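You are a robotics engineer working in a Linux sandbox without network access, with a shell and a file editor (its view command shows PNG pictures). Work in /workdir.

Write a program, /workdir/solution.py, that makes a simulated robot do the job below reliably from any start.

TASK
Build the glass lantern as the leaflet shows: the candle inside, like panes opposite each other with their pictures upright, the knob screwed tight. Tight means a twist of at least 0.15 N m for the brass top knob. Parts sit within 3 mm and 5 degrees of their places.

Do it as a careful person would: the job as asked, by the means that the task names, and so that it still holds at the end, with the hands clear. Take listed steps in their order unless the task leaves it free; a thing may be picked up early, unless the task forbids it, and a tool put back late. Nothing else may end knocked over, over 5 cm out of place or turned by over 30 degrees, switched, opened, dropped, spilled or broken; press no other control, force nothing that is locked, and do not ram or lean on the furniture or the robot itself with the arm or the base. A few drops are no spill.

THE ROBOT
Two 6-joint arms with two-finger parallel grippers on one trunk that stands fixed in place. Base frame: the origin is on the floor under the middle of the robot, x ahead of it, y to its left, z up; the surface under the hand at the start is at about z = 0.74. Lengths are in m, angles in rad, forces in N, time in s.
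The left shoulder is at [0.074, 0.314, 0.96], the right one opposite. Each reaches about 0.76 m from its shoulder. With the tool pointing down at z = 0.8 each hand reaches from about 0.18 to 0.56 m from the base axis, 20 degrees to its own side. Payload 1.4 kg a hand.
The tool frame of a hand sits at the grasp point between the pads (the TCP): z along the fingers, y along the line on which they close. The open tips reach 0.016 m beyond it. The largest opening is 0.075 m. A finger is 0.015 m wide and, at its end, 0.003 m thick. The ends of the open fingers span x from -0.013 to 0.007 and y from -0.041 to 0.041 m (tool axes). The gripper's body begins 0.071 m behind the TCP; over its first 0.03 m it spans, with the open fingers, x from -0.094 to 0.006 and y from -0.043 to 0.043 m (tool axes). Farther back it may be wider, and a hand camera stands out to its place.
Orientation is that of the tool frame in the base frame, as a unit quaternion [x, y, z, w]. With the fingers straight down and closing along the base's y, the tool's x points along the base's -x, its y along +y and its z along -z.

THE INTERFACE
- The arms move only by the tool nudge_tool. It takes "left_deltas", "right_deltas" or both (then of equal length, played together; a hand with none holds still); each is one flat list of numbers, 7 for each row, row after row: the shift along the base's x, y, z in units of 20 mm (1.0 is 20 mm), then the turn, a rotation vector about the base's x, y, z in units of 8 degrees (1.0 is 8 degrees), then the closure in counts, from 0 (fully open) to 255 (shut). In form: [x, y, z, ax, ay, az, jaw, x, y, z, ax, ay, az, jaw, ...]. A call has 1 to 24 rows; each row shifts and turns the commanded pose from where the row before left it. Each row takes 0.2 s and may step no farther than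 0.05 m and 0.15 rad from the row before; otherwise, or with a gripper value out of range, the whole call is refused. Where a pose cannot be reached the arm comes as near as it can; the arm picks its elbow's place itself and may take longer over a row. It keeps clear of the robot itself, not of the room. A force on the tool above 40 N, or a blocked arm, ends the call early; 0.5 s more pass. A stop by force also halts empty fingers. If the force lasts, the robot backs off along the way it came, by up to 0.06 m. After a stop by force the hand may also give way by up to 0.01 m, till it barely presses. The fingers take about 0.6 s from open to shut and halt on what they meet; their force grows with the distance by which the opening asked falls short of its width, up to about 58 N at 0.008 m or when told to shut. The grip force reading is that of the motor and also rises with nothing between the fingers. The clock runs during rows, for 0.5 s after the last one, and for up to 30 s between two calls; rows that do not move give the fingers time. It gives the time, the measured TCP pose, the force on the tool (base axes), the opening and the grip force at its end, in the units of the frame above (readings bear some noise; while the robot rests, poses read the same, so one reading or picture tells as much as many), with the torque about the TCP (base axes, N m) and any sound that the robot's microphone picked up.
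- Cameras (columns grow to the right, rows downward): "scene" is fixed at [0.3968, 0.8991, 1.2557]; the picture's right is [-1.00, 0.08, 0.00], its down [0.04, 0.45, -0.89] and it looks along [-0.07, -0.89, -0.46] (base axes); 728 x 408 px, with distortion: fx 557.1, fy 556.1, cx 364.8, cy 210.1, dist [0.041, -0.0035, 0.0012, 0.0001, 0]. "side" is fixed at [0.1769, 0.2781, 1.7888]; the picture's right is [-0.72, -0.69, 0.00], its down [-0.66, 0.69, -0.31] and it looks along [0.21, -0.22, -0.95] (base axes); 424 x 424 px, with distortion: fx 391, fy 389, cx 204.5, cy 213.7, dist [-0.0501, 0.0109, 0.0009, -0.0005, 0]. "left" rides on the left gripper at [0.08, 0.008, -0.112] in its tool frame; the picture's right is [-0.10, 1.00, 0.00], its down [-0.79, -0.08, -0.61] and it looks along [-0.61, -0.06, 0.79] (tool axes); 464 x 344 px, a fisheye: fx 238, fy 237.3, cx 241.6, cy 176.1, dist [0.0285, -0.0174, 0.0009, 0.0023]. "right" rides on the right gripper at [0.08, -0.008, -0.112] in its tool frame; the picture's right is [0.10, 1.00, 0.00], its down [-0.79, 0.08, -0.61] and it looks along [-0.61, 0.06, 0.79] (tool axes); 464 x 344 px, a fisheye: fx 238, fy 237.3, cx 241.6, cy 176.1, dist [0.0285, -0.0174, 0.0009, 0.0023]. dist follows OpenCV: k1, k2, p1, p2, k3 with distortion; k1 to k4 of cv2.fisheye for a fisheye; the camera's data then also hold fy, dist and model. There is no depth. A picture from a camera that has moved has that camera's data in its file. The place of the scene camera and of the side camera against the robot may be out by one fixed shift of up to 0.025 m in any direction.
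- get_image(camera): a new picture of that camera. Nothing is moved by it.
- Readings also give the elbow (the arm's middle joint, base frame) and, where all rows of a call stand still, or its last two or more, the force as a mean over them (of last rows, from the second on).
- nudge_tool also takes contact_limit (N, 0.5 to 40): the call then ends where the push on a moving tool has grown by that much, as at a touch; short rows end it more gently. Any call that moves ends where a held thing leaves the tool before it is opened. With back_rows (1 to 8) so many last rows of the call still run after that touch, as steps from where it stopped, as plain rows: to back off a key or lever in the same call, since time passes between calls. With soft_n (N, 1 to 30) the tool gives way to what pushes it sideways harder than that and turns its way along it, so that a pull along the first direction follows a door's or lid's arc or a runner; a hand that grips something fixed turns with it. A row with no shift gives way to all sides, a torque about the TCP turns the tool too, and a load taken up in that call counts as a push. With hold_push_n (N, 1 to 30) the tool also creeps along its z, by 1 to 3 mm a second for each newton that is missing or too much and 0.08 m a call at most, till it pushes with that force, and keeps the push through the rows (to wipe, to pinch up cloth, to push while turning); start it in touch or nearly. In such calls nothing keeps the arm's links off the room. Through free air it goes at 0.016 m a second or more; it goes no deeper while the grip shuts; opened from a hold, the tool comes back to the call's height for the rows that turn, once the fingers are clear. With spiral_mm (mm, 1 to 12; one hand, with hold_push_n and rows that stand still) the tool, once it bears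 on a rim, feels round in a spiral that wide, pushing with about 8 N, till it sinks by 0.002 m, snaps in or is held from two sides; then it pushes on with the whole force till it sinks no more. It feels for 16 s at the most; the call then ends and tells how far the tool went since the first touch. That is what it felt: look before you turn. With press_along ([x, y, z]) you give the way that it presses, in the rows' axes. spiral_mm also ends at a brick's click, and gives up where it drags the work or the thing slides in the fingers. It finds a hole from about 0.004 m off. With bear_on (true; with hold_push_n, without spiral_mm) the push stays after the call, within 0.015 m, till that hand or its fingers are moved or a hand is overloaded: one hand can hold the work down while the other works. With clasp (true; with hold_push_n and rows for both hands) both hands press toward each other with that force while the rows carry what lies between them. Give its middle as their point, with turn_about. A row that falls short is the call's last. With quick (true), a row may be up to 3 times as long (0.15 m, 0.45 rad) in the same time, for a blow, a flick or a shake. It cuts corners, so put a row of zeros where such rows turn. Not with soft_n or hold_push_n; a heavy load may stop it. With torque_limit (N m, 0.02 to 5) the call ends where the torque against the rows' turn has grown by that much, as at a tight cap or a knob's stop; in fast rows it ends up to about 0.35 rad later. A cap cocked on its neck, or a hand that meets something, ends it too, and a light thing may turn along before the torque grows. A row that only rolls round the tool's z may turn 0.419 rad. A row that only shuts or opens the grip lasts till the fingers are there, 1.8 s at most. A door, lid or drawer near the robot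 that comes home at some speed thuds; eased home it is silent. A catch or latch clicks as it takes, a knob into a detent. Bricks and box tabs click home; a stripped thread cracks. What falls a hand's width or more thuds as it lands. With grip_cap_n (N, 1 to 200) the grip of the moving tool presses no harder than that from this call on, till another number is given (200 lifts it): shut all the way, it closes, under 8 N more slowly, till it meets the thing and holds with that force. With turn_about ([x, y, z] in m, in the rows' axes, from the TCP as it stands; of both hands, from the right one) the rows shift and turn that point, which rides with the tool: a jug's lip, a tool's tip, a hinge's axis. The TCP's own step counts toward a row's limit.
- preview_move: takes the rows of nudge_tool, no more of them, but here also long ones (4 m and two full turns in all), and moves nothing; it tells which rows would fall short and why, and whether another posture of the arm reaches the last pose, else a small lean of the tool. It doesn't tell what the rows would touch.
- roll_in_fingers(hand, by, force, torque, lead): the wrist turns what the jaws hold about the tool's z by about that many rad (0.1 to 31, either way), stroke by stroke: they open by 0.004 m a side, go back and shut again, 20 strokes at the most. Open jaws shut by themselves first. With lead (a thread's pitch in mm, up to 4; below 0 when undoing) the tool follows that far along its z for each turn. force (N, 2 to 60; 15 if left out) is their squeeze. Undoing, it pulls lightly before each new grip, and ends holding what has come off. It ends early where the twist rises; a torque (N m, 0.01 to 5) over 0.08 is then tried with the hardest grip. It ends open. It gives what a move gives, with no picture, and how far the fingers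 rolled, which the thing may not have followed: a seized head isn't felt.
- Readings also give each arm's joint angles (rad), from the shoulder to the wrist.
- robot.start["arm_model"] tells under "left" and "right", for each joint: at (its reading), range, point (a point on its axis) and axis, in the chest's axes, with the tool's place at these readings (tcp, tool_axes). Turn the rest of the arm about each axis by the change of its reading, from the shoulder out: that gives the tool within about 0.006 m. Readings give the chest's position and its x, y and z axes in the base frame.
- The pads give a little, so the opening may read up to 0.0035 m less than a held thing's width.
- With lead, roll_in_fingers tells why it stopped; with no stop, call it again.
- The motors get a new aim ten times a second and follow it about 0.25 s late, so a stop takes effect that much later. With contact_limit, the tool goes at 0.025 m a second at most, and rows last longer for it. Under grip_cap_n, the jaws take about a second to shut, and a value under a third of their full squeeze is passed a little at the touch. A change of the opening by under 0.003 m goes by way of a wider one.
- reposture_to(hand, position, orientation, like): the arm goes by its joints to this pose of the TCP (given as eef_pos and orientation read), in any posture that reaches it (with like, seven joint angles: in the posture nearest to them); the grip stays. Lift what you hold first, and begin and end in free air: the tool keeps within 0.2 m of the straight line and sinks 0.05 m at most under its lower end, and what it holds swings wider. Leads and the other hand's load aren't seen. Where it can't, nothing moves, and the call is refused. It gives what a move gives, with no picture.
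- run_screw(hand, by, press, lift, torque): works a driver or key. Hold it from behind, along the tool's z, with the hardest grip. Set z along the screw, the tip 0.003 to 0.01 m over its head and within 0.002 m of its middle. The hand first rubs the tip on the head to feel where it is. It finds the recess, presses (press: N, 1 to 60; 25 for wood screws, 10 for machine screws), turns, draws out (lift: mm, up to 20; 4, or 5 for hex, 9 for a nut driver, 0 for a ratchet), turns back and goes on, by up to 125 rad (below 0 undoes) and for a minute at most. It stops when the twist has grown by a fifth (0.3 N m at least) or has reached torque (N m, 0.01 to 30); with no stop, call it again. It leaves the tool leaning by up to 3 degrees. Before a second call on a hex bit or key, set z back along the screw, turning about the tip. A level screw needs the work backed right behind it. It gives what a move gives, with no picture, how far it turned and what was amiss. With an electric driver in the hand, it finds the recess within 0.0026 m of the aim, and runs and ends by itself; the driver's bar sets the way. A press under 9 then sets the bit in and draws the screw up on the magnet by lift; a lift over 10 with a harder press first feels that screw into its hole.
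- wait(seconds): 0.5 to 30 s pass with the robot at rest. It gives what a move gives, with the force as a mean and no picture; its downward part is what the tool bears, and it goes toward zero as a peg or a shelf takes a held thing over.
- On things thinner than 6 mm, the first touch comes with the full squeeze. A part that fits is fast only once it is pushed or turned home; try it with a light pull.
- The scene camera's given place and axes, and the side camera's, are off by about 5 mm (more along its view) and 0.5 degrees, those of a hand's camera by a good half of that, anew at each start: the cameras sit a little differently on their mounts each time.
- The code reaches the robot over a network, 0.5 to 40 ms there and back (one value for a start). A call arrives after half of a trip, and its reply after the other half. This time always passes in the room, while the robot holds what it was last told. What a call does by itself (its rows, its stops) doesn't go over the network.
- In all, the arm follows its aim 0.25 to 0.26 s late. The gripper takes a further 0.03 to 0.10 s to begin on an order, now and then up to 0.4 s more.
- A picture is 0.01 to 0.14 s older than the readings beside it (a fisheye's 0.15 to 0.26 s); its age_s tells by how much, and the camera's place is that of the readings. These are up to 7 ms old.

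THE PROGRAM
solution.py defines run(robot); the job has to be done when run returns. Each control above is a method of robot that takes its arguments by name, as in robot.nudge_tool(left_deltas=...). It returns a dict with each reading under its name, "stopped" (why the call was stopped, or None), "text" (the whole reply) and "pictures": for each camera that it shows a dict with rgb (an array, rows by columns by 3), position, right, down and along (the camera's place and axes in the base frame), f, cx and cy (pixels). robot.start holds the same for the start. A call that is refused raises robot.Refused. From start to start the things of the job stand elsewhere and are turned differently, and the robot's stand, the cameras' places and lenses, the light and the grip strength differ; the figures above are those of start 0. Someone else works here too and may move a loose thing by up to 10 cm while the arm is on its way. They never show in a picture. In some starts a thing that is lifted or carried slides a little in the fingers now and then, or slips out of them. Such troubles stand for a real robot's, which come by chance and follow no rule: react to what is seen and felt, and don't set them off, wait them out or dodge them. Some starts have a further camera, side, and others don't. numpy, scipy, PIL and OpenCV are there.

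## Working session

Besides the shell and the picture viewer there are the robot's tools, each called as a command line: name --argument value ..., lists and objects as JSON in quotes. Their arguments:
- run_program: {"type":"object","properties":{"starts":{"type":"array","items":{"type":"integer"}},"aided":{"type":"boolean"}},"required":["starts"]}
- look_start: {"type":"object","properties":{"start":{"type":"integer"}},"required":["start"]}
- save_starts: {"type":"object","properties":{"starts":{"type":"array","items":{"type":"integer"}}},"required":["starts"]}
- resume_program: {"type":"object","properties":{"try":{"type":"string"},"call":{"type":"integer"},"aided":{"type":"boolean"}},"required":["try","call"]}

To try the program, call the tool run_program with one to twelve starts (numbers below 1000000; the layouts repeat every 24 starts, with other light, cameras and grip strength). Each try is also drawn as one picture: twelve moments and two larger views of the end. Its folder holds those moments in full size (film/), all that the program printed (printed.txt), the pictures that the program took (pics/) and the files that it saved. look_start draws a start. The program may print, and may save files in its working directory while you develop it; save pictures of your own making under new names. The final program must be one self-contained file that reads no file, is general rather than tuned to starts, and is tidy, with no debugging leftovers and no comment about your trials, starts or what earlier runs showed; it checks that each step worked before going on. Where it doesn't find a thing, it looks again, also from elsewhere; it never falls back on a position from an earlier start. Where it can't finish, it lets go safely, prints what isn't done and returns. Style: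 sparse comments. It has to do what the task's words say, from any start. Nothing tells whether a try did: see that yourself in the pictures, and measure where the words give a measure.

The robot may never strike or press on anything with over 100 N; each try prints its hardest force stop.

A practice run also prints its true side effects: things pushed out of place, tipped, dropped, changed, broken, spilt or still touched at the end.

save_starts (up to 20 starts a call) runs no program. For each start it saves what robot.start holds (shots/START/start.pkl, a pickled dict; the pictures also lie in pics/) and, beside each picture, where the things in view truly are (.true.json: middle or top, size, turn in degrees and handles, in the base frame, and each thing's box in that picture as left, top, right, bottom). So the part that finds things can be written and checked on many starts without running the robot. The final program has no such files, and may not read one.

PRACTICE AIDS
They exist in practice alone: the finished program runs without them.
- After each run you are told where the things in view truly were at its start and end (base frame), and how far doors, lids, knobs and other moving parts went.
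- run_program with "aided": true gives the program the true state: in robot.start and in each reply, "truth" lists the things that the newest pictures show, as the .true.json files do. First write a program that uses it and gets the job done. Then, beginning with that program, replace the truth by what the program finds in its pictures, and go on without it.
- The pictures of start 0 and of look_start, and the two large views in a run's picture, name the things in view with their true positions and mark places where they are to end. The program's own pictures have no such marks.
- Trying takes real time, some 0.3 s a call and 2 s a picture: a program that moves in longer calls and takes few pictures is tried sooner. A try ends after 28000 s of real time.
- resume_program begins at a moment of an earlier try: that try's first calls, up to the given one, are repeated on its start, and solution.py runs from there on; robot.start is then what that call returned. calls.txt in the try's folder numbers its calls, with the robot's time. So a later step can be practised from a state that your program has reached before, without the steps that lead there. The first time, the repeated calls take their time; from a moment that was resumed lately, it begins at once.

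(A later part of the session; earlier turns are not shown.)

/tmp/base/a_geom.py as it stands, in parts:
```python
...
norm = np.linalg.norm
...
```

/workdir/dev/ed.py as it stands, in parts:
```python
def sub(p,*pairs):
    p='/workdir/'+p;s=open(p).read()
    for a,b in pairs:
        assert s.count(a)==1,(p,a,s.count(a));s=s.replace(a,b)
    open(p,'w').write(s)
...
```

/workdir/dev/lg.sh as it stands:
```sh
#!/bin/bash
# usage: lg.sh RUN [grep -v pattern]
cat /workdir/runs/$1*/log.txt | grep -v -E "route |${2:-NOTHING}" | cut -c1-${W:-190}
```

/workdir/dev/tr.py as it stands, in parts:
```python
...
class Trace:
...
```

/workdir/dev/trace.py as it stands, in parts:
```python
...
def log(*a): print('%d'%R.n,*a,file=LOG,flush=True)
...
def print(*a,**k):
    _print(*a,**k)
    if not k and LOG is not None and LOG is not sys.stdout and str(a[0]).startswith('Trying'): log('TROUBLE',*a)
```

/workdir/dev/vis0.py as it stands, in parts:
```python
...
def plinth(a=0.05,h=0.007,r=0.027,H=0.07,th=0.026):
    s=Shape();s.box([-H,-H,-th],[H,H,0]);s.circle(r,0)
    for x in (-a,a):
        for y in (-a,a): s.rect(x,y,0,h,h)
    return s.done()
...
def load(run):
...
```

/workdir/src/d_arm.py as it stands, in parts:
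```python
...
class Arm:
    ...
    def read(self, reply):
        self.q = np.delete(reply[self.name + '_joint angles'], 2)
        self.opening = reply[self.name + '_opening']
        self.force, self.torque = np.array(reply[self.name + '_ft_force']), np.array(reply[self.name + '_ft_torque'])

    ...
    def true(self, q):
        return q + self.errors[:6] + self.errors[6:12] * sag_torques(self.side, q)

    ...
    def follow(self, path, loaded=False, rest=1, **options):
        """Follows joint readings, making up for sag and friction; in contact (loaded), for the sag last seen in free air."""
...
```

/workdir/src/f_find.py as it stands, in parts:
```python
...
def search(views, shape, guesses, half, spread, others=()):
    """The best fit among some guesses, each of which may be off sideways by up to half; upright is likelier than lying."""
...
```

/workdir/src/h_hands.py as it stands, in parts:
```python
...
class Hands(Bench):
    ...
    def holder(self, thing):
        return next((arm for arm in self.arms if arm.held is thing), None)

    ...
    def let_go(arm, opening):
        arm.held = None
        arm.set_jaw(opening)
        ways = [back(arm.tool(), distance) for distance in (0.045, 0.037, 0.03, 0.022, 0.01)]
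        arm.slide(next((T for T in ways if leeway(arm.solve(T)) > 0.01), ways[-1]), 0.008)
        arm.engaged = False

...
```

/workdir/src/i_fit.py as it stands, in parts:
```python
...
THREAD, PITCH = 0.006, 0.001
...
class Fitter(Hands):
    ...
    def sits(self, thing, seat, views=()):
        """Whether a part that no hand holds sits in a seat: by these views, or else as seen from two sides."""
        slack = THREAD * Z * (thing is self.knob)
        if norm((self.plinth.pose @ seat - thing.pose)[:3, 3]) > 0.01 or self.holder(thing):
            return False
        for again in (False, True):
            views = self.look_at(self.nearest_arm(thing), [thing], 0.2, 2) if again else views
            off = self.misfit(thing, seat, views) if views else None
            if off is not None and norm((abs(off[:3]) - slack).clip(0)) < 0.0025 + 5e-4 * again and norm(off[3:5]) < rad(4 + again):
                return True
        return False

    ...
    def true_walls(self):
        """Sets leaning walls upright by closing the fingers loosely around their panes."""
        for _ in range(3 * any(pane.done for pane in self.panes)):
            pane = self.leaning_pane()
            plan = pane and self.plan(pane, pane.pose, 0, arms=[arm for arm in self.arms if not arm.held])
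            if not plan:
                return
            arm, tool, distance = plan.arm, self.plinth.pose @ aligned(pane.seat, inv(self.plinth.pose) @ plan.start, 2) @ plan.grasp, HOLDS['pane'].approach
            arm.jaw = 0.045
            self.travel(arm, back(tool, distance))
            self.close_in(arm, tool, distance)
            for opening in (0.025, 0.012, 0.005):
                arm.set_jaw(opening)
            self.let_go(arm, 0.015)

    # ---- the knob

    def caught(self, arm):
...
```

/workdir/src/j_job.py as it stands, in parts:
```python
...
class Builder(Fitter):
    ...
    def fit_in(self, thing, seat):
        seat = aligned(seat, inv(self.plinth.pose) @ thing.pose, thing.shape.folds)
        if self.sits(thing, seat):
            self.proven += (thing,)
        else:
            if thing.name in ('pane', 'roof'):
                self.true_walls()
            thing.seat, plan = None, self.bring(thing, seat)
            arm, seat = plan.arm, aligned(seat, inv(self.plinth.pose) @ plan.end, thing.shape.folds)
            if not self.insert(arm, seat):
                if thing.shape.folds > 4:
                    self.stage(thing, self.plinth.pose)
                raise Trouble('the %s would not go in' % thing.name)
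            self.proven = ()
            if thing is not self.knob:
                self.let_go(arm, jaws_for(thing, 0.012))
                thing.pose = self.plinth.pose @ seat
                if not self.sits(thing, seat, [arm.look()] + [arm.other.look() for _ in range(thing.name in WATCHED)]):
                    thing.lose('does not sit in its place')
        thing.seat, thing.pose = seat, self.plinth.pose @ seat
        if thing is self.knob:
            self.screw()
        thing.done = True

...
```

```bash
cd /workdir; W=200 dev/lg.sh 045_start126 | awk '/STEP 9 done/{f=1} f' | head -130
```

```text
451 STEP 9 done; resume at call 449 clock 719 cpu 5
458   work 89 42 71 87 60 | 86 91 91 94 74 
458   leaning None 1.4s true []
458  pick pane left cost 0.93 pitch -10 lean 0
461   resight pane True m0.89 f0.59 n114  0.1s
471  insert pane
477   work 85 63 83 81 68 | 79 44 87 84 79 off[2.1 0.2 168.5][0.2 -0.2 -0.3]  m86 n194 g[-16.9 0.5 100.4][0.1 -10.8 -0.1]
481   work 90 70 85 85 73 | 77 32 88 83 79 off[-0.8 -1.2 134.9][0.0 0.4 -0.3]  m83 n190 g[-17.1 0.5 100.9][-0.1 -11.0 0.1]
484   work 89 58 85 87 73 | 76 33 88 83 79 off[1.1 -0.7 137.3][0.1 -0.1 -0.0]  m85 n191 g[-17.3 0.5 100.9][-0.0 -10.9 -0.0]
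488   work 87 63 86 72 72 | 77 40 89 82 79 off[-0.2 0.5 136.1][-0.4 -0.1 0.1]  m84 n190 g[-17.0 0.5 100.6][-0.0 -10.9 -0.1]
489     slide [-0.8 0.1 123.9][-0.1 -0.1 0.4] aim z 124.0 F [ 0.5 -0.8  0.3]
491   work 85 63 83 74 72 | 78 24 88 84 80 off[-0.5 0.9 123.7][-0.2 0.0 0.4]  m84 n177 g[-17.0 0.5 100.6][-0.0 -10.9 -0.1]
492     slide [-1.4 1.2 113.9][-0.2 -0.1 0.5] aim z 113.0 F [ 2.  -0.9 -0.9]
494   work 88 67 84 74 72 | 77 18 88 86 80 off[-0.4 0.6 113.7][-0.0 -0.2 0.0]  m79 n165 g[-17.0 0.5 100.6][-0.0 -10.9 -0.1]
495     slide [-1.3 0.5 60.5][0.3 0.1 0.1] aim z 61.0 F [ 0.9 -0.4 -0.6]
497   work 90 76 90 63 72 | 74 - 86 85 81 off[-0.1 -0.2 60.3][0.2 -0.0 -0.0]  m74 n99 g[-17.0 0.5 100.6][-0.0 -10.9 -0.1]
498     slide [-0.1 -0.7 26.0][0.2 -0.1 0.0] aim z 26.0 F [ 0.4 -0.6  0. ]
500   work 92 79 89 - 76 | 74 - 87 87 79 off[0.7 -0.9 25.8][0.1 -0.2 -0.4]  m61 n62 g[-17.0 0.5 100.6][-0.0 -10.9 -0.1]
501     slide [-1.2 -0.8 0.7][-0.0 0.0 -0.1] aim z -5.0 F [-0.4 -0.4  4.2]
503   work 93 80 88 - 75 | 76 - 90 87 78 off[1.1 -0.7 1.3][0.2 -0.1 -0.2]  m63 n27 g[-17.0 0.5 100.6][-0.0 -10.9 -0.1]
503  inserted [-0.3 -0.8 1.3][0.2 -0.1 -0.2] F [-0.4 -0.4  4.2]
507   work 94 79 90 68 72 | 75 60 73 82 79 
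507   misfit pane m0.78 n37 [-0.0 0.0 -0.6][-0.8 0.6 -0.1] true 
507 STEP 10 done; resume at call 505 clock 804 cpu 8
513   work 79 69 80 54 88 | 87 33 47 76 83 
513   leaning None 3.4s true []
513  pick pane left cost 1.60 pitch -20 lean 7
516   resight pane True m0.89 f0.90 n111  0.1s
523  insert pane
529   work 86 48 83 85 88 | 61 21 63 81 73 off[0.3 -3.1 169.2][-0.4 -0.9 -0.2]  m83 n161 g[-8.8 0.4 95.5][0.1 -19.5 0.2]
536   work 84 49 77 88 83 | 68 17 43 83 73 off[-1.2 -0.1 136.0][-0.0 0.2 -0.2]  m84 n161 g[-8.8 0.3 95.1][0.3 -19.7 0.1]
540   work 83 47 77 86 74 | 60 11 63 83 72 off[1.1 0.5 135.0][-0.1 -0.1 0.2]  m80 n161 g[-9.2 0.5 94.9][0.3 -19.6 0.3]
545   work 84 46 77 84 77 | 65 11 42 85 74 off[-0.1 -0.1 135.0][0.1 0.2 -0.2]  m81 n161 g[-9.4 0.5 95.3][0.3 -19.8 0.3]
546     slide [-2.0 0.0 124.9][-0.1 -0.0 -0.4] aim z 124.0 F [ 0.8 -1.4 -0.9]
548   work 87 43 75 86 83 | 65 6 28 83 74 off[-1.1 -0.6 124.5][-0.1 0.2 -0.3]  m79 n156 g[-9.4 0.5 95.3][0.3 -19.8 0.3]
549     slide [-1.3 0.8 113.2][-0.1 -0.4 -0.2] aim z 113.0 F [ 0.8  0.4 -0.3]
551   work 94 47 79 82 78 | 64 6 29 84 75 off[-0.7 -0.0 113.5][-0.0 -0.4 -0.5]  m78 n146 g[-9.4 0.5 95.3][0.3 -19.8 0.3]
552     slide [-2.0 0.9 61.1][0.0 0.3 0.1] aim z 61.0 F [-0.9  0.  -1. ]
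554   work 90 45 83 88 69 | 66 - 28 77 69 off[-1.5 0.6 60.6][-0.0 0.8 0.0]  m76 n101 g[-9.4 0.5 95.3][0.3 -19.8 0.3]
555     slide [-2.1 0.8 25.4][0.1 0.3 0.1] aim z 26.0 F [-2.2  1.2 -1.1]
557   work 89 32 83 87 - | 63 - - 75 69 off[-3.4 2.0 25.9][0.4 -0.5 0.6]  m77 n94 g[-8.2 -0.0 95.6][-0.1 -19.7 -0.0]
558     slide [-0.1 0.8 1.4][0.3 -0.3 0.1] aim z -5.0 F [-1.   0.4  2.8]
560   work 87 48 78 91 - | 78 - 54 69 50 off[-4.1 1.4 0.9][0.4 -0.6 0.6]  m66 n63 g[-8.2 -0.0 95.6][-0.1 -19.7 -0.0]
560  inserted [-1.1 0.6 0.9][0.4 -0.6 0.1] F [-1.   0.4  2.8]
564   work 85 44 82 89 72 | 88 15 50 75 56 
564   misfit pane m0.85 n75 [-2.5 3.2 -2.0][-2.2 -0.6 0.6] true 
570   work - 27 89 36 66 | - 39 82 38 67 
570   misfit pane m0.82 n85 [-2.7 -3.3 -4.8][-0.0 -1.5 0.8] true 
570 TROUBLE Trying again: the pane does not sit in its place.
576   resight pane True m0.69 f0.78 n134  0.1s
580   resight pane True m0.68 f0.92 n137  0.2s
584   work - 33 89 34 59 | - 46 86 21 52 
584   misfit pane m0.78 n85 [-3.8 -3.5 -3.2][-0.1 -1.1 1.7] true 
589   work 80 39 91 70 59 | 58 36 51 74 59 
589   leaning 0 3.6s true []
605   work 77 67 78 70 43 | 84 88 88 68 31 
605   leaning None 3.4s true []
605  pick pane right cost 1.05 pitch -30 lean 0
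608   resight pane True m0.88 f0.72 n54  0.1s
616  insert pane
621 TROUBLE Trying again: the post does not show in its place.
628   work 98 - - 18 91 | 89 53 81 11 89 
628   misfit post m0.15 n227 [1.5 -0.1 0.9][0.1 -0.0 0.4] true 
632   held pane m42 n25 g[2.4 0.7 99.9][-0.2 -30.0 -0.0] op2.2 
644   !! nudge_tool None | right joints allow a turn about the tool's z of: [1.396, -2.793] heard: thud
645   resight pane False m0.55 f0.40 n34  0.0s
645 TROUBLE Trying again: the pane is not where it was put.
652   resight pane False m0.69 f0.72 n683  0.0s
652   locate pane False 3  0.0s
670   resight pane False m0.58 f0.40 n89  0.1s
670   locate pane False 8  0.1s
687   resight pane True m0.59 f0.55 n90  0.1s
692   resight pane False m0.45 f0.36 n184  0.2s
692   locate pane False 7  0.1s
706   resight pane False m0.64 f0.72 n779  0.0s
706   locate pane False 7  0.1s
723   resight pane True m0.50 f0.61 n251  0.2s
728   resight pane False m0.42 f0.24 n187  0.2s
728   locate pane False 8  0.1s
728 TROUBLE Trying again: the pane cannot be found.
734   resight pane False m0.67 f0.72 n683  0.0s
734   locate pane False 3  0.0s
754   resight pane True m0.47 f0.56 n67  0.0s
758   resight pane False m0.35 f0.52 n221  0.2s
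758   locate pane False 8  0.1s
776   resight pane True m0.49 f0.61 n187  0.1s
781   resight pane False m0.42 f0.32 n169  0.2s
781   locate pane False 8  0.1s
798   resight pane False m0.64 f0.72 n881  0.0s
798   locate pane False 8  0.1s
815   resight pane True m0.57 f0.65 n148  0.1s
821   resight pane False m0.44 f0.40 n244  0.2s
821   locate pane False 8  0.1s
821 TROUBLE Trying again: the pane cannot be found.
827   resight pane False m0.68 f0.73 n683  0.0s
827   locate pane False 3  0.0s
842   resight pane False m0.67 f0.77 n640  0.0s
842   locate pane False 7  0.1s
862   resight pane True m0.51 f0.51 n163  0.1s
869   resight pane False m0.42 f0.46 n175  0.2s
869   locate pane False 8  0.1s
885   resight pane True m0.55 f0.50 n147  0.1s
889   resight pane False m0.48 f0.40 n248  0.2s
889   locate pane False 8  0.1s
906   resight pane True m0.57 f0.60 n111  0.1s
911   resight pane False m0.42 f0.27 n136  0.2s
911   locate pane False 7  0.1s
911 TROUBLE Trying again: the pane cannot be found.
917   resight pane False m0.70 f0.72 n682  0.0s
917   locate pane False 3  0.0s
931   resight pane False m0.71 f0.73 n829  0.0s
931   locate pane False 7  0.1s
948   resight pane False m0.50 f0.40 n223  0.2s
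948   locate pane False 8  0.1s
965   resight pane True m0.48 f0.79 n67  0.0s
969   resight pane False m0.39 f0.44 n225  0.2s
969   locate pane False 8  0.1s
989   resight pane True m0.59 f0.57 n91  0.1s
995   resight pane False m0.42 f0.33 n163  0.2s
995   locate pane False 8  0.1s
998 END the post and all steps after it, as the pane cannot be found
```

View /workdir/runs/045_start126/film.png

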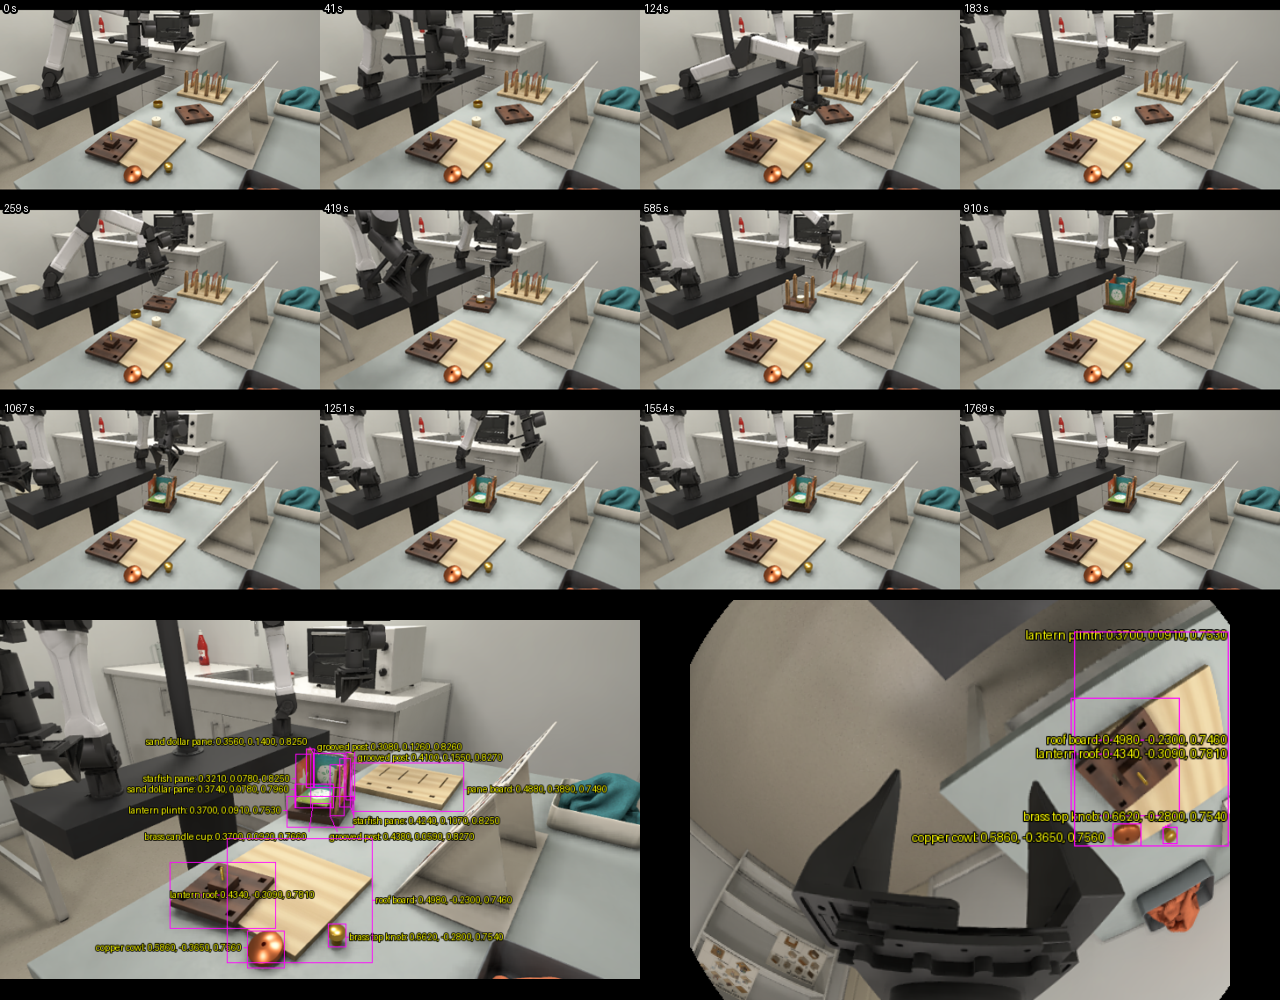

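```bash
cd /workdir && grep get_image runs/045_start126/calls.txt | awk '$1>=550 && $1<=622 {printf "%s ",$1}'; OMP_NUM_THREADS=1 python dev/tr.py 045_start126 a 3 2.2 480 559 560 563 564 568 570
```

```text
550 551 553 554 556 557 559 560 563 564 568 570 572 574 576 578 580 582 584 586 589 603 605 608 620 621 
```

View /workdir/v/a.png

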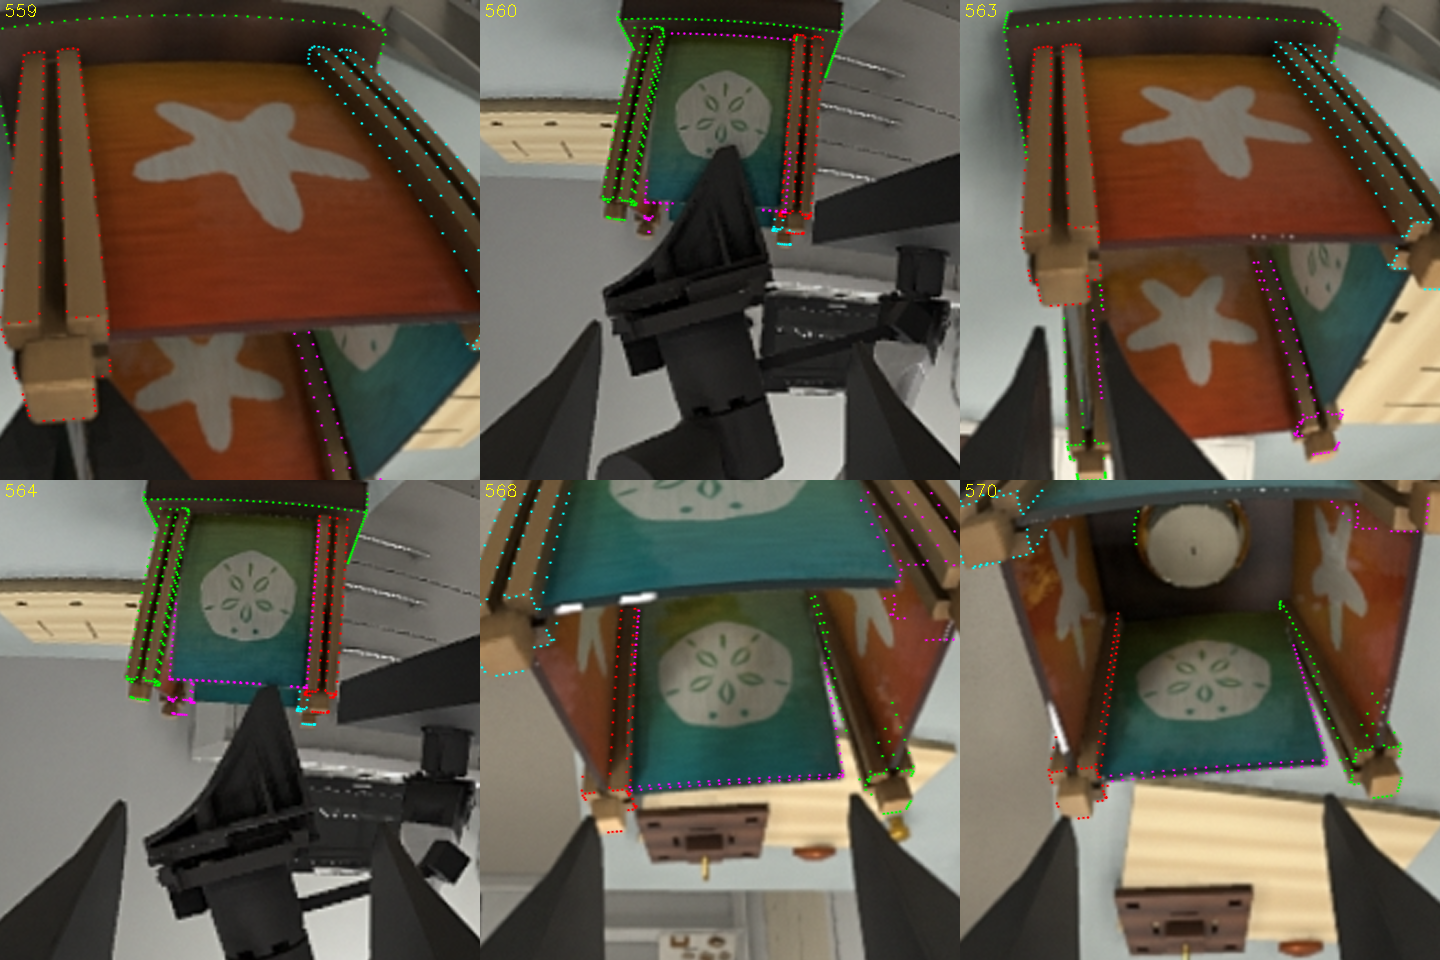

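```bash
cd /workdir && OMP_NUM_THREADS=1 python dev/tr.py 045_start126 a 3 2.2 480 586 589 603 605 608 621
```

```text
(no output)
```

View /workdir/v/a.png

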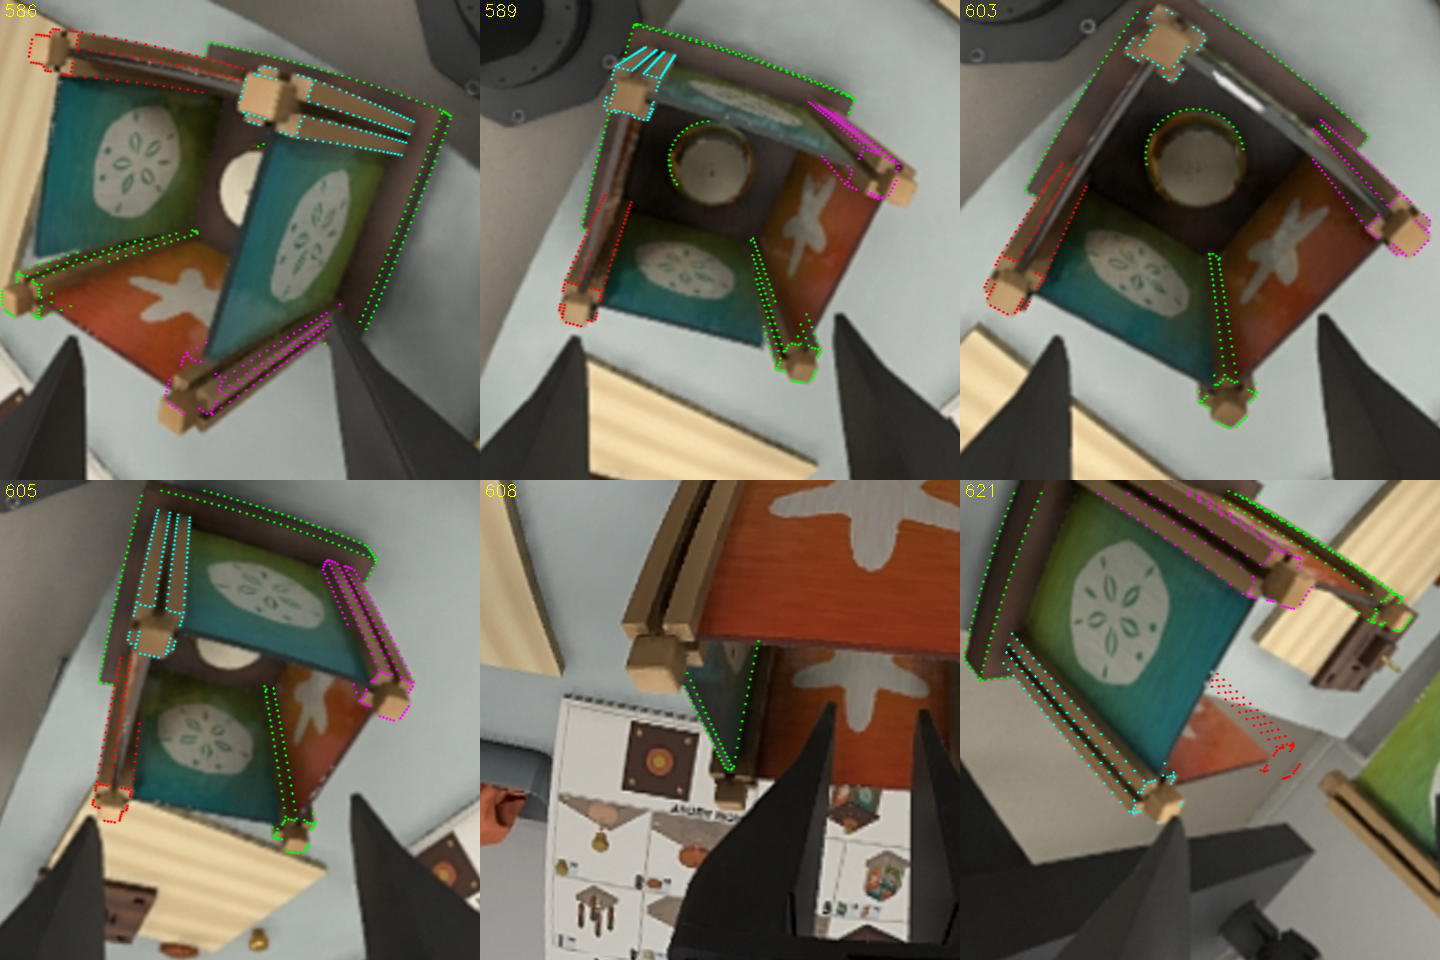

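```bash
cd /workdir && W=200 dev/lg.sh 045_start129 | awk '/STEP 11 done/{f=1} f' | grep -v "turn \|misfit knob" | head -64; echo; W=200 dev/lg.sh 045_start140 | grep -B7 -A5 TROUBLE | head -70
```

```text
502 STEP 11 done; resume at call 500 clock 801 cpu 10
507   work 82 67 84 69 31 | 82 36 37 42 77 
507   leaning None 2.5s true []
507  pick roof right cost 0.87 pitch -20 lean 0
510   resight roof True m0.88 f0.86 n377  0.1s
512   resight roof True m0.86 f0.90 n346  0.1s
522  insert roof
528   work 82 67 84 69 31 | 82 36 37 42 77 off[-3.2 0.7 41.1][0.0 0.7 0.2]  m80 n313 g[-4.8 -0.0 31.1][0.1 -19.8 -0.1]
528   work - - 88 81 - | 80 72 69 27 36 off[-1.3 2.8 42.0][-0.5 0.6 0.6]  m72 n616 g[-4.8 -0.1 31.1][0.2 -19.7 -0.0]
532   work - - 94 90 - | 79 69 17 - 32 off[-0.2 -0.4 16.4][0.1 -0.2 -0.3]  m74 n679 g[-4.8 -0.1 31.1][0.1 -19.9 -0.0]
533     slide [0.7 0.2 10.4][0.3 -0.3 -0.0] aim z 4.0 F [-2.6 -2.  -2.3]
535   work - - 83 37 - | 85 65 68 - 32 off[-2.4 -2.9 9.8][0.7 -0.3 0.0]  m76 n681 g[-4.8 -0.1 31.1][0.1 -19.9 -0.0]
536     slide [-1.4 -0.5 0.9][0.2 -0.0 0.2] aim z -5.0 F [-0.3  0.   0.2]
538   work - - 96 33 - | 86 74 63 - 33 off[-0.4 -0.9 0.8][0.2 -0.2 0.5]  m75 n680 g[-4.8 -0.1 31.1][0.1 -19.9 -0.0]
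538  inserted [-0.4 -1.1 0.8][0.2 -0.2 0.5] F [-0.3  0.   0.2]
542   work - - 87 41 - | 77 74 41 - 32 
542   misfit roof m0.60 n793 [-2.3 -3.5 2.8][0.4 0.1 0.0] true 
549   work 67 - 39 - 43 | - - - - 55 
549   misfit roof m0.61 n774 [1.5 1.8 2.1][0.1 -0.3 0.6] true 
549 TROUBLE Trying again: the roof does not sit in its place.
555   resight roof True m0.53 f0.81 n1283  0.4s
560   resight roof True m0.61 f0.84 n808  0.3s
564   work - - - - - | 99 - - - - 
564   misfit roof m0.66 n732 [0.9 1.4 0.1][0.2 -0.2 -0.0] true 
564 STEP 12 done; resume at call 563 clock 912 cpu 2
564  pick cowl right cost 1.00 pitch -30 lean 0
568   resight cowl True m0.75 f0.94 n89  0.1s
570   resight cowl True m0.74 f0.94 n88  0.1s
579   held cowl m63 n72 g[-5.8 0.0 17.6][-0.1 -29.5 0.0] op53.9 
579  insert cowl
582   work - 76 - 68 - - off[-0.3 -0.7 40.0][0.2 0.1 0.7]  m58 n72 g[-5.8 0.0 17.6][-0.1 -29.5 0.0]
585   work - 80 - 61 - - off[-0.5 -0.3 30.3][-0.0 0.3 0.1]  m57 n72 g[-5.8 0.0 17.6][-0.1 -29.5 0.0]
586     slide [-0.3 1.2 19.5][0.0 0.2 0.1] aim z 19.0 F [-0.8 -0.3 -0.8]
587   work - 77 - 62 - - off[-0.4 0.4 18.9][0.1 0.2 0.2]  m61 n72 g[-5.8 0.0 17.6][-0.1 -29.5 0.0]
588     slide [-0.1 1.4 8.7][0.1 -0.1 0.1] aim z 8.0 F [-0.1  0.5  0.6]
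589   work - 78 - 53 - - off[-0.2 1.0 8.5][0.2 -0.0 1.4]  m66 n62 g[-5.8 0.0 17.6][-0.1 -29.5 0.0]
590     slide [0.6 1.5 -1.2][-0.2 -0.4 -0.1] aim z -5.0 F [-0.2 -0.6  2. ]
591   work - 80 - 82 - - off[3.5 0.4 -3.7][-0.1 4.7 1.9]  m75 n51 g[-10.4 0.0 20.2][-0.3 -34.8 0.1]
592     slide [2.1 -1.0 31.0][-0.1 5.1 1.7] aim z 34.0 F [-0.2 -1.4 -0.6]
593   work - 78 - 77 - - off[3.0 0.9 30.5][-0.2 5.2 2.4]  m66 n66 g[-10.4 0.0 20.2][-0.3 -34.8 0.1]
596   work - 78 - 40 - - off[-0.5 0.6 31.1][0.0 0.1 -1.3]  m63 n66 g[-10.4 0.0 20.2][-0.3 -34.8 0.1]
598   work - 76 - 84 - - off[-0.9 1.7 30.8][0.0 0.2 -2.0]  m58 n66 g[-10.4 0.0 20.2][-0.3 -34.8 0.1]
607   work - 77 - 90 - - off[1.5 -1.3 31.5][-0.1 -0.2 -0.9]  m61 n66 g[-10.4 0.0 20.2][-0.3 -34.8 0.1]
609   work - 78 - 84 - - off[0.4 -0.2 31.1][-0.0 -0.1 -0.2]  m58 n66 g[-10.4 0.0 20.2][-0.3 -34.8 0.1]
610     slide [0.1 -0.1 23.4][-0.0 -0.0 0.1] aim z 19.0 F [-0.8  0.  -0.2]
611   work - 76 - 85 - - off[-0.4 0.0 23.5][-0.0 -0.1 0.0]  m56 n66 g[-10.4 0.0 20.2][-0.3 -34.8 0.1]
612     slide [2.5 -0.4 13.5][-0.0 -0.8 -0.0] aim z 8.0 F [ 0.   0.2 -0.1]
613   work - 77 - 85 - - off[2.8 0.1 12.8][0.1 -0.8 -0.1]  m64 n66 g[-10.4 0.0 20.2][-0.3 -34.8 0.1]
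614     slide [3.5 0.9 1.0][0.1 -1.0 0.1] aim z -5.0 F [ 0.9  0.3 -0.4]
615   work - 79 - 86 - - off[3.6 0.2 0.9][0.1 -1.0 -0.2]  m64 n51 g[-10.4 0.0 20.2][-0.3 -34.8 0.1]
615  inserted [3.7 0.1 0.9][0.1 -1.0 -0.2] F [ 0.9  0.3 -0.4]
618   work - 80 - 84 - - 
618   misfit cowl m0.76 n72 [2.1 0.0 -1.5][-0.3 0.1 -0.0] true 
623   work - 68 - - - - | 70 63 - 32 - - 
623   misfit cowl m0.74 n145 [0.0 0.1 -1.0][0.7 -0.3 -0.0] true 
623 STEP 13 done; resume at call 622 clock 989 cpu 5
623  pick knob right cost 0.84 pitch -20 lean 0
626   resight knob True m0.90 f0.91 n53  0.1s
628   resight knob True m0.83 f0.89 n52  0.1s
636   held knob m62 n37 g[-4.4 -0.0 27.9][0.0 -20.3 -0.0] op26.7 
638   !! wait None | 
638 TROUBLE Trying again: the knob slipped out of the fingers.
647   resight knob True m0.77 f0.81 n125  0.6s
652   resight knob True m0.79 f0.92 n97  0.4s

55   resight knob True m0.81 f0.95 n90  0.3s
55 STEP 0 done; resume at call 54 clock 124 cpu 24
55 plinth ; roof ; cup ; candle ; cowl ; knob ;
55  sites 399 [('0.48', [], '[325.0 75.0 740.0][0.0 0.0 15.0]')] 5.6s
55  pick plinth left cost 0.49 pitch -0 lean 0
58   resight plinth True m0.77 f0.94 n323  0.1s
60   resight plinth False m0.14 f0.25 n310  0.1s
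60 TROUBLE Trying again: the plinth is not where it was.
66   resight plinth False m0.09 f0.24 n962  0.2s
66   locate plinth True 3  0.4s
71   resight plinth True m0.77 f0.95 n555  0.1s
71  sites 399 [('0.48', [], '[325.0 75.0 740.0][0.0 0.0 15.0]')] 5.7s
71  pick plinth right cost 0.50 pitch -0 lean 0
--
558   work 65 76 - 41 - 40 
558   misfit cowl m0.83 n75 [0.2 -0.8 -0.4][0.3 0.2 -0.0] true 
558 STEP 13 done; resume at call 557 clock 928 cpu 2
558  pick knob right cost 0.91 pitch -20 lean 0
560   resight knob True m0.91 f0.90 n53  0.1s
562   resight knob True m0.81 f0.91 n52  0.1s
568   held knob m69 n37 g[-4.0 -0.3 26.9][0.0 -19.9 -0.0] op26.2 
568 TROUBLE Trying again: no free way for the right arm.
568  insert knob
572   work 82 71 - - - 41 77 off[-1.4 -2.2 18.1][-0.4 -0.2 -0.6]  m60 n37 g[-4.0 -0.3 26.9][0.0 -19.9 -0.0]
575   work 82 70 - - - 42 82 off[-0.1 -0.0 8.6][-0.0 0.1 0.2]  m67 n37 g[-4.0 -0.3 26.9][0.0 -19.9 -0.0]
576     slide [0.6 -1.0 0.1][-0.2 -0.5 0.1] aim z -5.0 F [0.  1.6 1. ]
578     slide [0.7 -1.2 0.7][-0.2 -0.0 -0.1] aim z 2.1 F [-0.7 -2.5 -2.8]
--
581     slide [0.7 -0.8 1.7][-0.1 0.4 -0.1] aim z 6.7 F [-2.7 -3.5 -5.1]
582     slide [-0.1 -0.7 1.9][-0.1 0.6 -0.1] aim z 8.2 F [-0.1 -0.3 -2.7]
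584     slide [0.0 -0.8 0.5][-0.2 -0.4 0.0] aim z -5.0 F [0.5 0.3 0.8]
584   caught True
584  inserted [0.0 -0.8 0.5][-0.2 -0.4 0.0] F [0.5 0.3 0.8]
585   !! nudge_tool stopped in row 2 (right hand): the torque grew by the amount asked; the commanded pose is now the measured one | right joints allow a turn about the tool's z of: [2.269, -1.92] sto
585     turn False 1 T 0.01
587 TROUBLE Trying again: a straight move is out of reach.
596   work 97 62 - - - - 63 | 90 69 - 79 - - 80 
596   misfit knob m0.62 n96 [-0.3 1.2 0.9][1.4 0.6 -0.0] true 
599   work 73 63 - - - - 59 
606   work 97 60 - - - - 63 
606   misfit knob m0.64 n45 [-0.1 -0.5 0.7][-0.6 -0.3 -0.0] true 
```

```bash
cd /workdir && for d in runs/04[0-5]* runs/03[6-9]*; do grep -H "misfit pane\|misfit roof" $d/log.txt; done | python -c "
import sys,re,numpy as np
for l in sys.stdin:
    m=re.search(r'runs/(\S+?)/log.txt:(\d+) +misfit (\w+) m([\d.]+) n(\d+) \[(.*?)\]\[(.*?)\] true(.*)',l)
    p=np.array(m[6].split(),float);r=np.array(m[7].split(),float)
    if np.linalg.norm(p)>2.0 or np.linalg.norm(r[:2])>3 or float(m[4])<0.5: print(m[1],m[2],m[3],m[4],m[5],p,r,m[8])
"; cat runs/04[0-5]*/log.txt runs/03[6-9]*/log.txt | grep -c "misfit pane"
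```

```text
045_start126 564 pane 0.85 75 [-2.5  3.2 -2. ] [-2.2 -0.6  0.6]  
045_start126 570 pane 0.82 85 [-2.7 -3.3 -4.8] [-0.  -1.5  0.8]  
045_start126 584 pane 0.78 85 [-3.8 -3.5 -3.2] [-0.1 -1.1  1.7]  
045_start129 542 roof 0.60 793 [-2.3 -3.5  2.8] [0.4 0.1 0. ]  
045_start129 549 roof 0.61 774 [1.5 1.8 2.1] [ 0.1 -0.3  0.6]  
045_start140 515 roof 0.68 745 [-2.1  1.9 -0.1] [-0.3 -0.5 -0.3]  
037_start64 317 pane 0.61 28 [-0.   0.7 -1.9] [0.3 0.5 0.3]  [0.6 1.2 0.2] t0
037_start69 511 roof 0.67 766 [-1.3 -1.7  0.4] [-0.2 -0.5 -0.2]  [1.8 -4.9 0.1] t0
183
```

```bash
cd /workdir && grep get_image runs/045_start129/calls.txt | awk '$1>=498 && $1<=550 {printf "%s ",$1}'; OMP_NUM_THREADS=1 python dev/tr.py 045_start129 a 3 2.2 480 $(grep get_image runs/045_start129/calls.txt | awk '$1>=503 && $1<=507 {printf "%s ",$1}') 528 532 535 542
```

```text
498 501 502 505 507 510 512 527 528 531 532 534 535 537 538 541 542 547 549 
```

View /workdir/v/a.png

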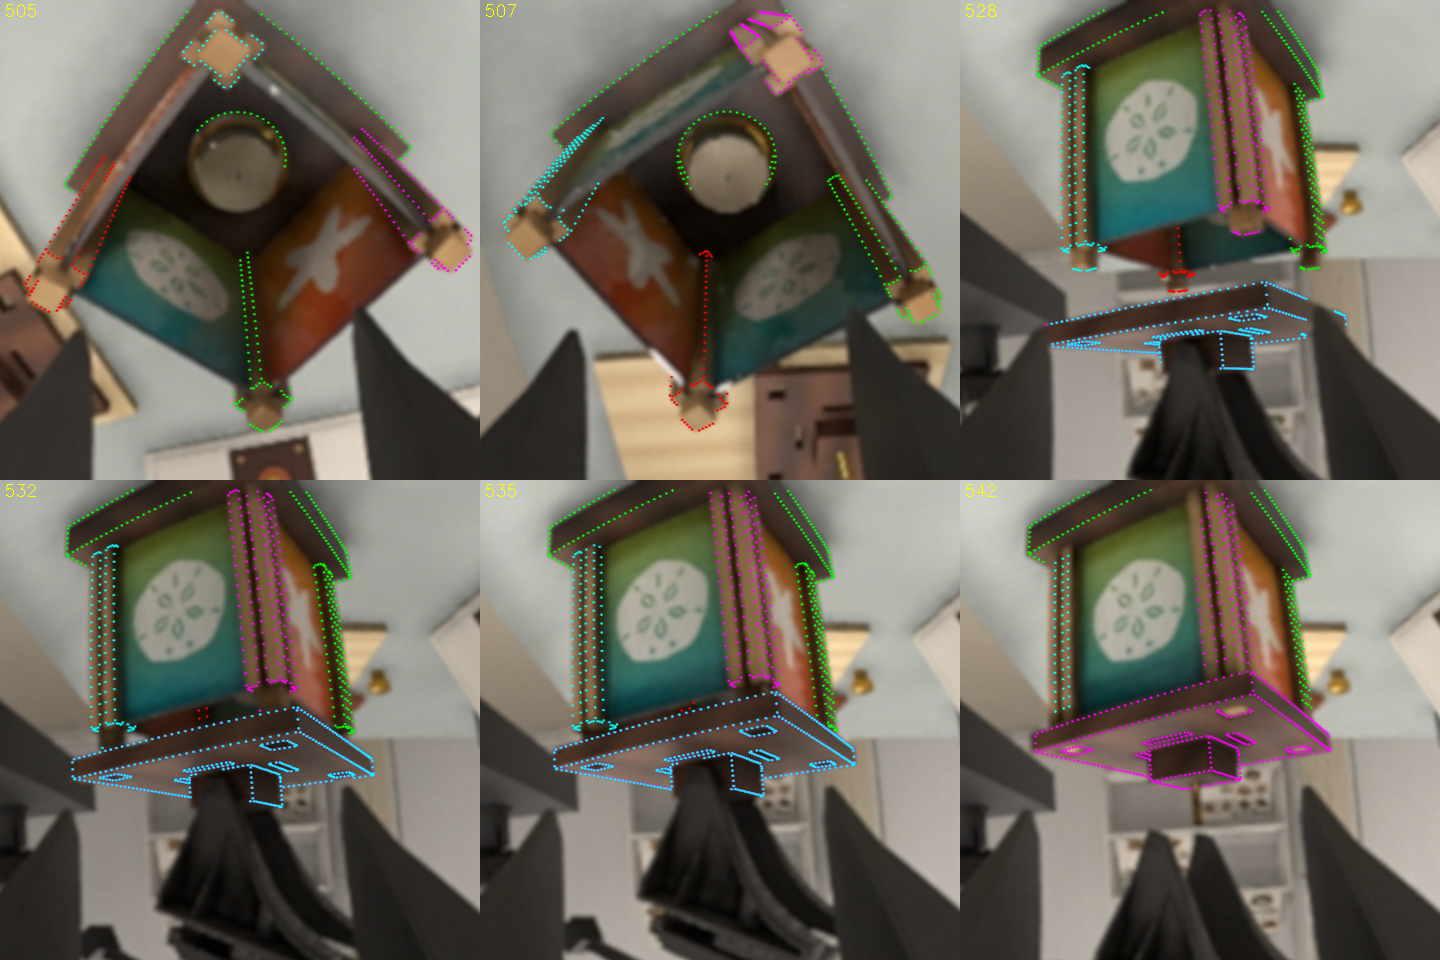

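```bash
cd /workdir && cat > /tmp/e.py <<'EOF'
exec(open('/workdir/dev/ed.py').read())
sub('src/i_fit.py',
('''        slack = THREAD * Z * (thing is self.knob)
        if norm((self.plinth.pose @ seat - thing.pose)[:3, 3]) > 0.01 or self.holder(thing):
''','''        slack = {'pane': [0.004, 0.004, 0.003], 'roof': [0.004, 0.004, 0.001], 'knob': THREAD * Z}.get(thing.name, 0)  # the posts have play
        if norm((self.plinth.pose @ seat - thing.pose)[:3, 3]) > 0.012 or self.holder(thing):
'''),
('''        """Sets leaning walls upright by closing the fingers loosely around their panes."""
        for _ in range(3 * any(pane.done for pane in self.panes)):
''','''        """Sets leaning walls upright by closing the fingers loosely around their panes; tells whether there were any."""
        for count in range(3 * any(pane.done for pane in self.panes)):
'''),
('''            if not plan:
                return
            arm, tool, distance''','''            if not plan:
                return count > 0
            arm, tool, distance'''),
('''            self.let_go(arm, 0.015)

''','''            self.let_go(arm, 0.015)
        return True

'''))
sub('src/j_job.py',
('''        if self.sits(thing, seat):
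            self.proven += (thing,)
        else:
            if thing.name in ('pane', 'roof'):
                self.true_walls()
''','''        if self.sits(thing, seat) or thing.name in ('pane', 'roof') and self.true_walls() and self.sits(thing, seat):
            self.proven += (thing,)
        else:
'''))
EOF
python /tmp/e.py; cat > /tmp/m.py <<'EOF'
import sys
sys.argv=['x'];exec(open('/workdir/dev/tr.py').read())
np.set_printoptions(precision=3,suppress=True,linewidth=220)
t=Trace('045_start140')
F={f[0]:f for f in pickle.load(open(t.dir+'/follow.pkl','rb'))}
for n,name,k,r in t.moves:
    if 582<=n<=600:
        q=np.array(r['right_joint angles'])
        print(n,q,'aim',F[n][7] if n in F else '',len(k.get('right_deltas',[]))//7,r['right_ft_torque'],r['right_opening'],[l for l in r['text'].split('\n') if not l.startswith(('left_','right_','chest','clock','right joints'))])
EOF
OMP_NUM_THREADS=1 python /tmp/m.py | cut -c1-250;  W=200 dev/lg.sh 045_start140 | awk '/^606/{f=1} f' | tr '\n' ';' | sed 's/!! nudge_tool[^;]*;/STOP;/g; s/  */ /g' | cut -c1-2500
```

```text
582 [ 0.963  0.614  0.     1.044  1.14   1.569 -0.115] aim [ 0.965  0.608  1.022  1.154  1.563 -0.116] 2 [0.05, -0.06, 0.0] 0.0262 []
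584 [ 0.963  0.59   0.     1.091  1.1    1.569 -0.117] aim [ 0.966  0.588  1.093  1.094  1.564 -0.115] 6 [-0.08, -0.13, -0.01] 0.0262 []
585 [ 0.965  0.623  0.     1.028  1.161  1.574 -0.119] aim [ 0.965  0.623  1.028  1.161  1.574 -0.119] 2 [-0.07, 0.07, 0.01] 0.0262 ['stopped in row 2 (right hand): the torque grew by the amount asked; the commanded pose is now the measured one']
586 [ 0.967  0.625  0.     1.026  1.152  1.578 -0.119] aim  3 [-0.03, 0.02, -0.01] 0.0422 []
587 [ 0.979  1.072  0.     0.314  1.534  1.602 -0.115] aim [ 0.979  1.045  0.348  1.536  1.601 -0.115] 2 [-0.04, 0.02, 0.02] 0.0422 []
588 [ 0.981  1.065  0.     0.312  1.534  1.607 -0.115] aim  3 [0.03, 0.02, 0.0] 0.0561 []
589 [ 0.981  1.042  0.     0.326  1.552  1.606 -0.115] aim [ 0.979  0.991  0.402  1.529  1.601 -0.115] 3 [-0.01, 0.01, 0.0] 0.0561 []
590 [-0.414 -0.054  0.     1.758  1.325  1.623  0.017] aim  24 [-0.03, 0.04, 0.0] 0.0561 []
591 [-0.714 -0.182  0.     2.023  1.302  1.635  0.037] aim [-0.746 -0.168  2.012  1.306  1.63   0.008] 6 [-0.03, -0.02, 0.04] 0.0561 []
592 [-0.714 -0.182  0.     2.023  1.302  1.634  0.037] aim  4 [0.0, 0.0, 0.0] 0.0561 []
593 [-0.714 -0.182  0.     2.023  1.302  1.634  0.037] aim [ 0.528 -0.036  1.696  1.236  1.576  1.781] 0 [-0.02, 0.03, 0.02] 0.0561 ["left joints allow a turn about the tool's z of: [4.014, -0.175]"]
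595 [-0.714 -0.182  0.     2.023  1.302  1.634  0.037] aim [ 0.831 -0.355  2.061  0.88   2.006  1.598] 0 [-0.01, -0.02, -0.01] 0.0561 ["left joints allow a turn about the tool's z of: [3.84, -0.349]"]
597 [-0.714 -0.182  0.     2.023  1.302  1.634  0.037] aim  0 [0.04, -0.01, -0.02] 0.0561 ["left joints allow a turn about the tool's z of: [1.745, -2.443]"]
598 [-0.714 -0.182  0.     2.023  1.302  1.634  0.037] aim [ 0.816  0.26   1.484  1.405  1.55  -1.855] 0 [0.02, -0.01, 0.01] 0.0561 ["left joints allow a turn about the tool's z of: [0.175, -4.014]"]
600 [-0.714 -0.182  0.     2.023  1.302  1.634  0.037] aim [ 0.819  0.239  1.518  1.373  1.552 -1.841] 0 [0.0, 0.02, 0.0] 0.0561 ["left joints allow a turn about the tool's z of: [0.175, -4.014]"]
606 work 97 60 - - - - 63 ;606 misfit knob m0.64 n45 [-0.1 -0.5 0.7][-0.6 -0.3 -0.0] true ;610 turn True 51 T 0.05;614 work 96 64 - - - - 61 ;614 misfit knob m0.56 n46 [-0.1 -0.3 -0.7][-0.6 -0.5 0.0] true ;619 turn True 51 T 0.07;623 work 96 62 - - - - 62 ;623 misfit knob m0.56 n46 [-0.1 -0.2 -0.6][-0.0 -0.3 0.0] true ;627 turn True 51 T 0.03;631 work 97 64 - - - - 59 ;631 misfit knob m0.60 n47 [-0.1 -0.3 -0.9][0.0 -0.3 0.0] true ;635 turn True 51 T 0.05;640 work 97 62 - - - - 65 ;640 misfit knob m0.60 n46 [-0.3 -0.6 -0.8][-0.2 -0.2 0.0] true ;645 turn True 51 T 0.01;650 work 97 63 - - - - 66 ;650 misfit knob m0.57 n46 [-0.1 -0.4 -0.3][0.0 -0.2 -0.0] true ;655 turn True 51 T 0.04;659 work 97 65 - - - - 66 ;659 misfit knob m0.64 n45 [0.0 -0.3 -0.6][-0.2 -0.4 0.0] true ;663 turn True 51 T 0.07;668 work 96 63 - - - - 64 ;668 misfit knob m0.59 n45 [-0.1 -0.4 -0.7][-0.1 -0.0 -0.0] true ;672 turn True 51 T 0.05;678 work 96 64 - - - - 64 ;678 misfit knob m0.56 n46 [0.2 0.1 -0.2][0.2 -0.4 -0.0] true ;682 turn True 51 T 0.04;688 work 97 65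 - - - - 67 ;688 misfit knob m0.58 n45 [0.1 0.3 -0.5][0.4 -0.2 0.0] true ;691 STOP; the commanded pose is now the measured one | left joints allow a turn about the tool's z of: [1.92, -2.269] stopp;691 turn False 51 T 0.02;696 work 98 62 - - - - 62 ;696 misfit knob m0.62 n46 [-0.0 0.1 -0.6][0.7 -0.1 0.0] true ;699 turn True 2 T 0.10;700 turn True 2 T 0.17;701 turn True 2 T 0.26;702 turn True 2 T 0.21;703 turn True 2 T 0.27;704 turn True 2 T 0.29;705 turn True 2 T 0.36;707 STEP 14 done; resume at call 707 clock 1280 cpu 6;709 END None;
```

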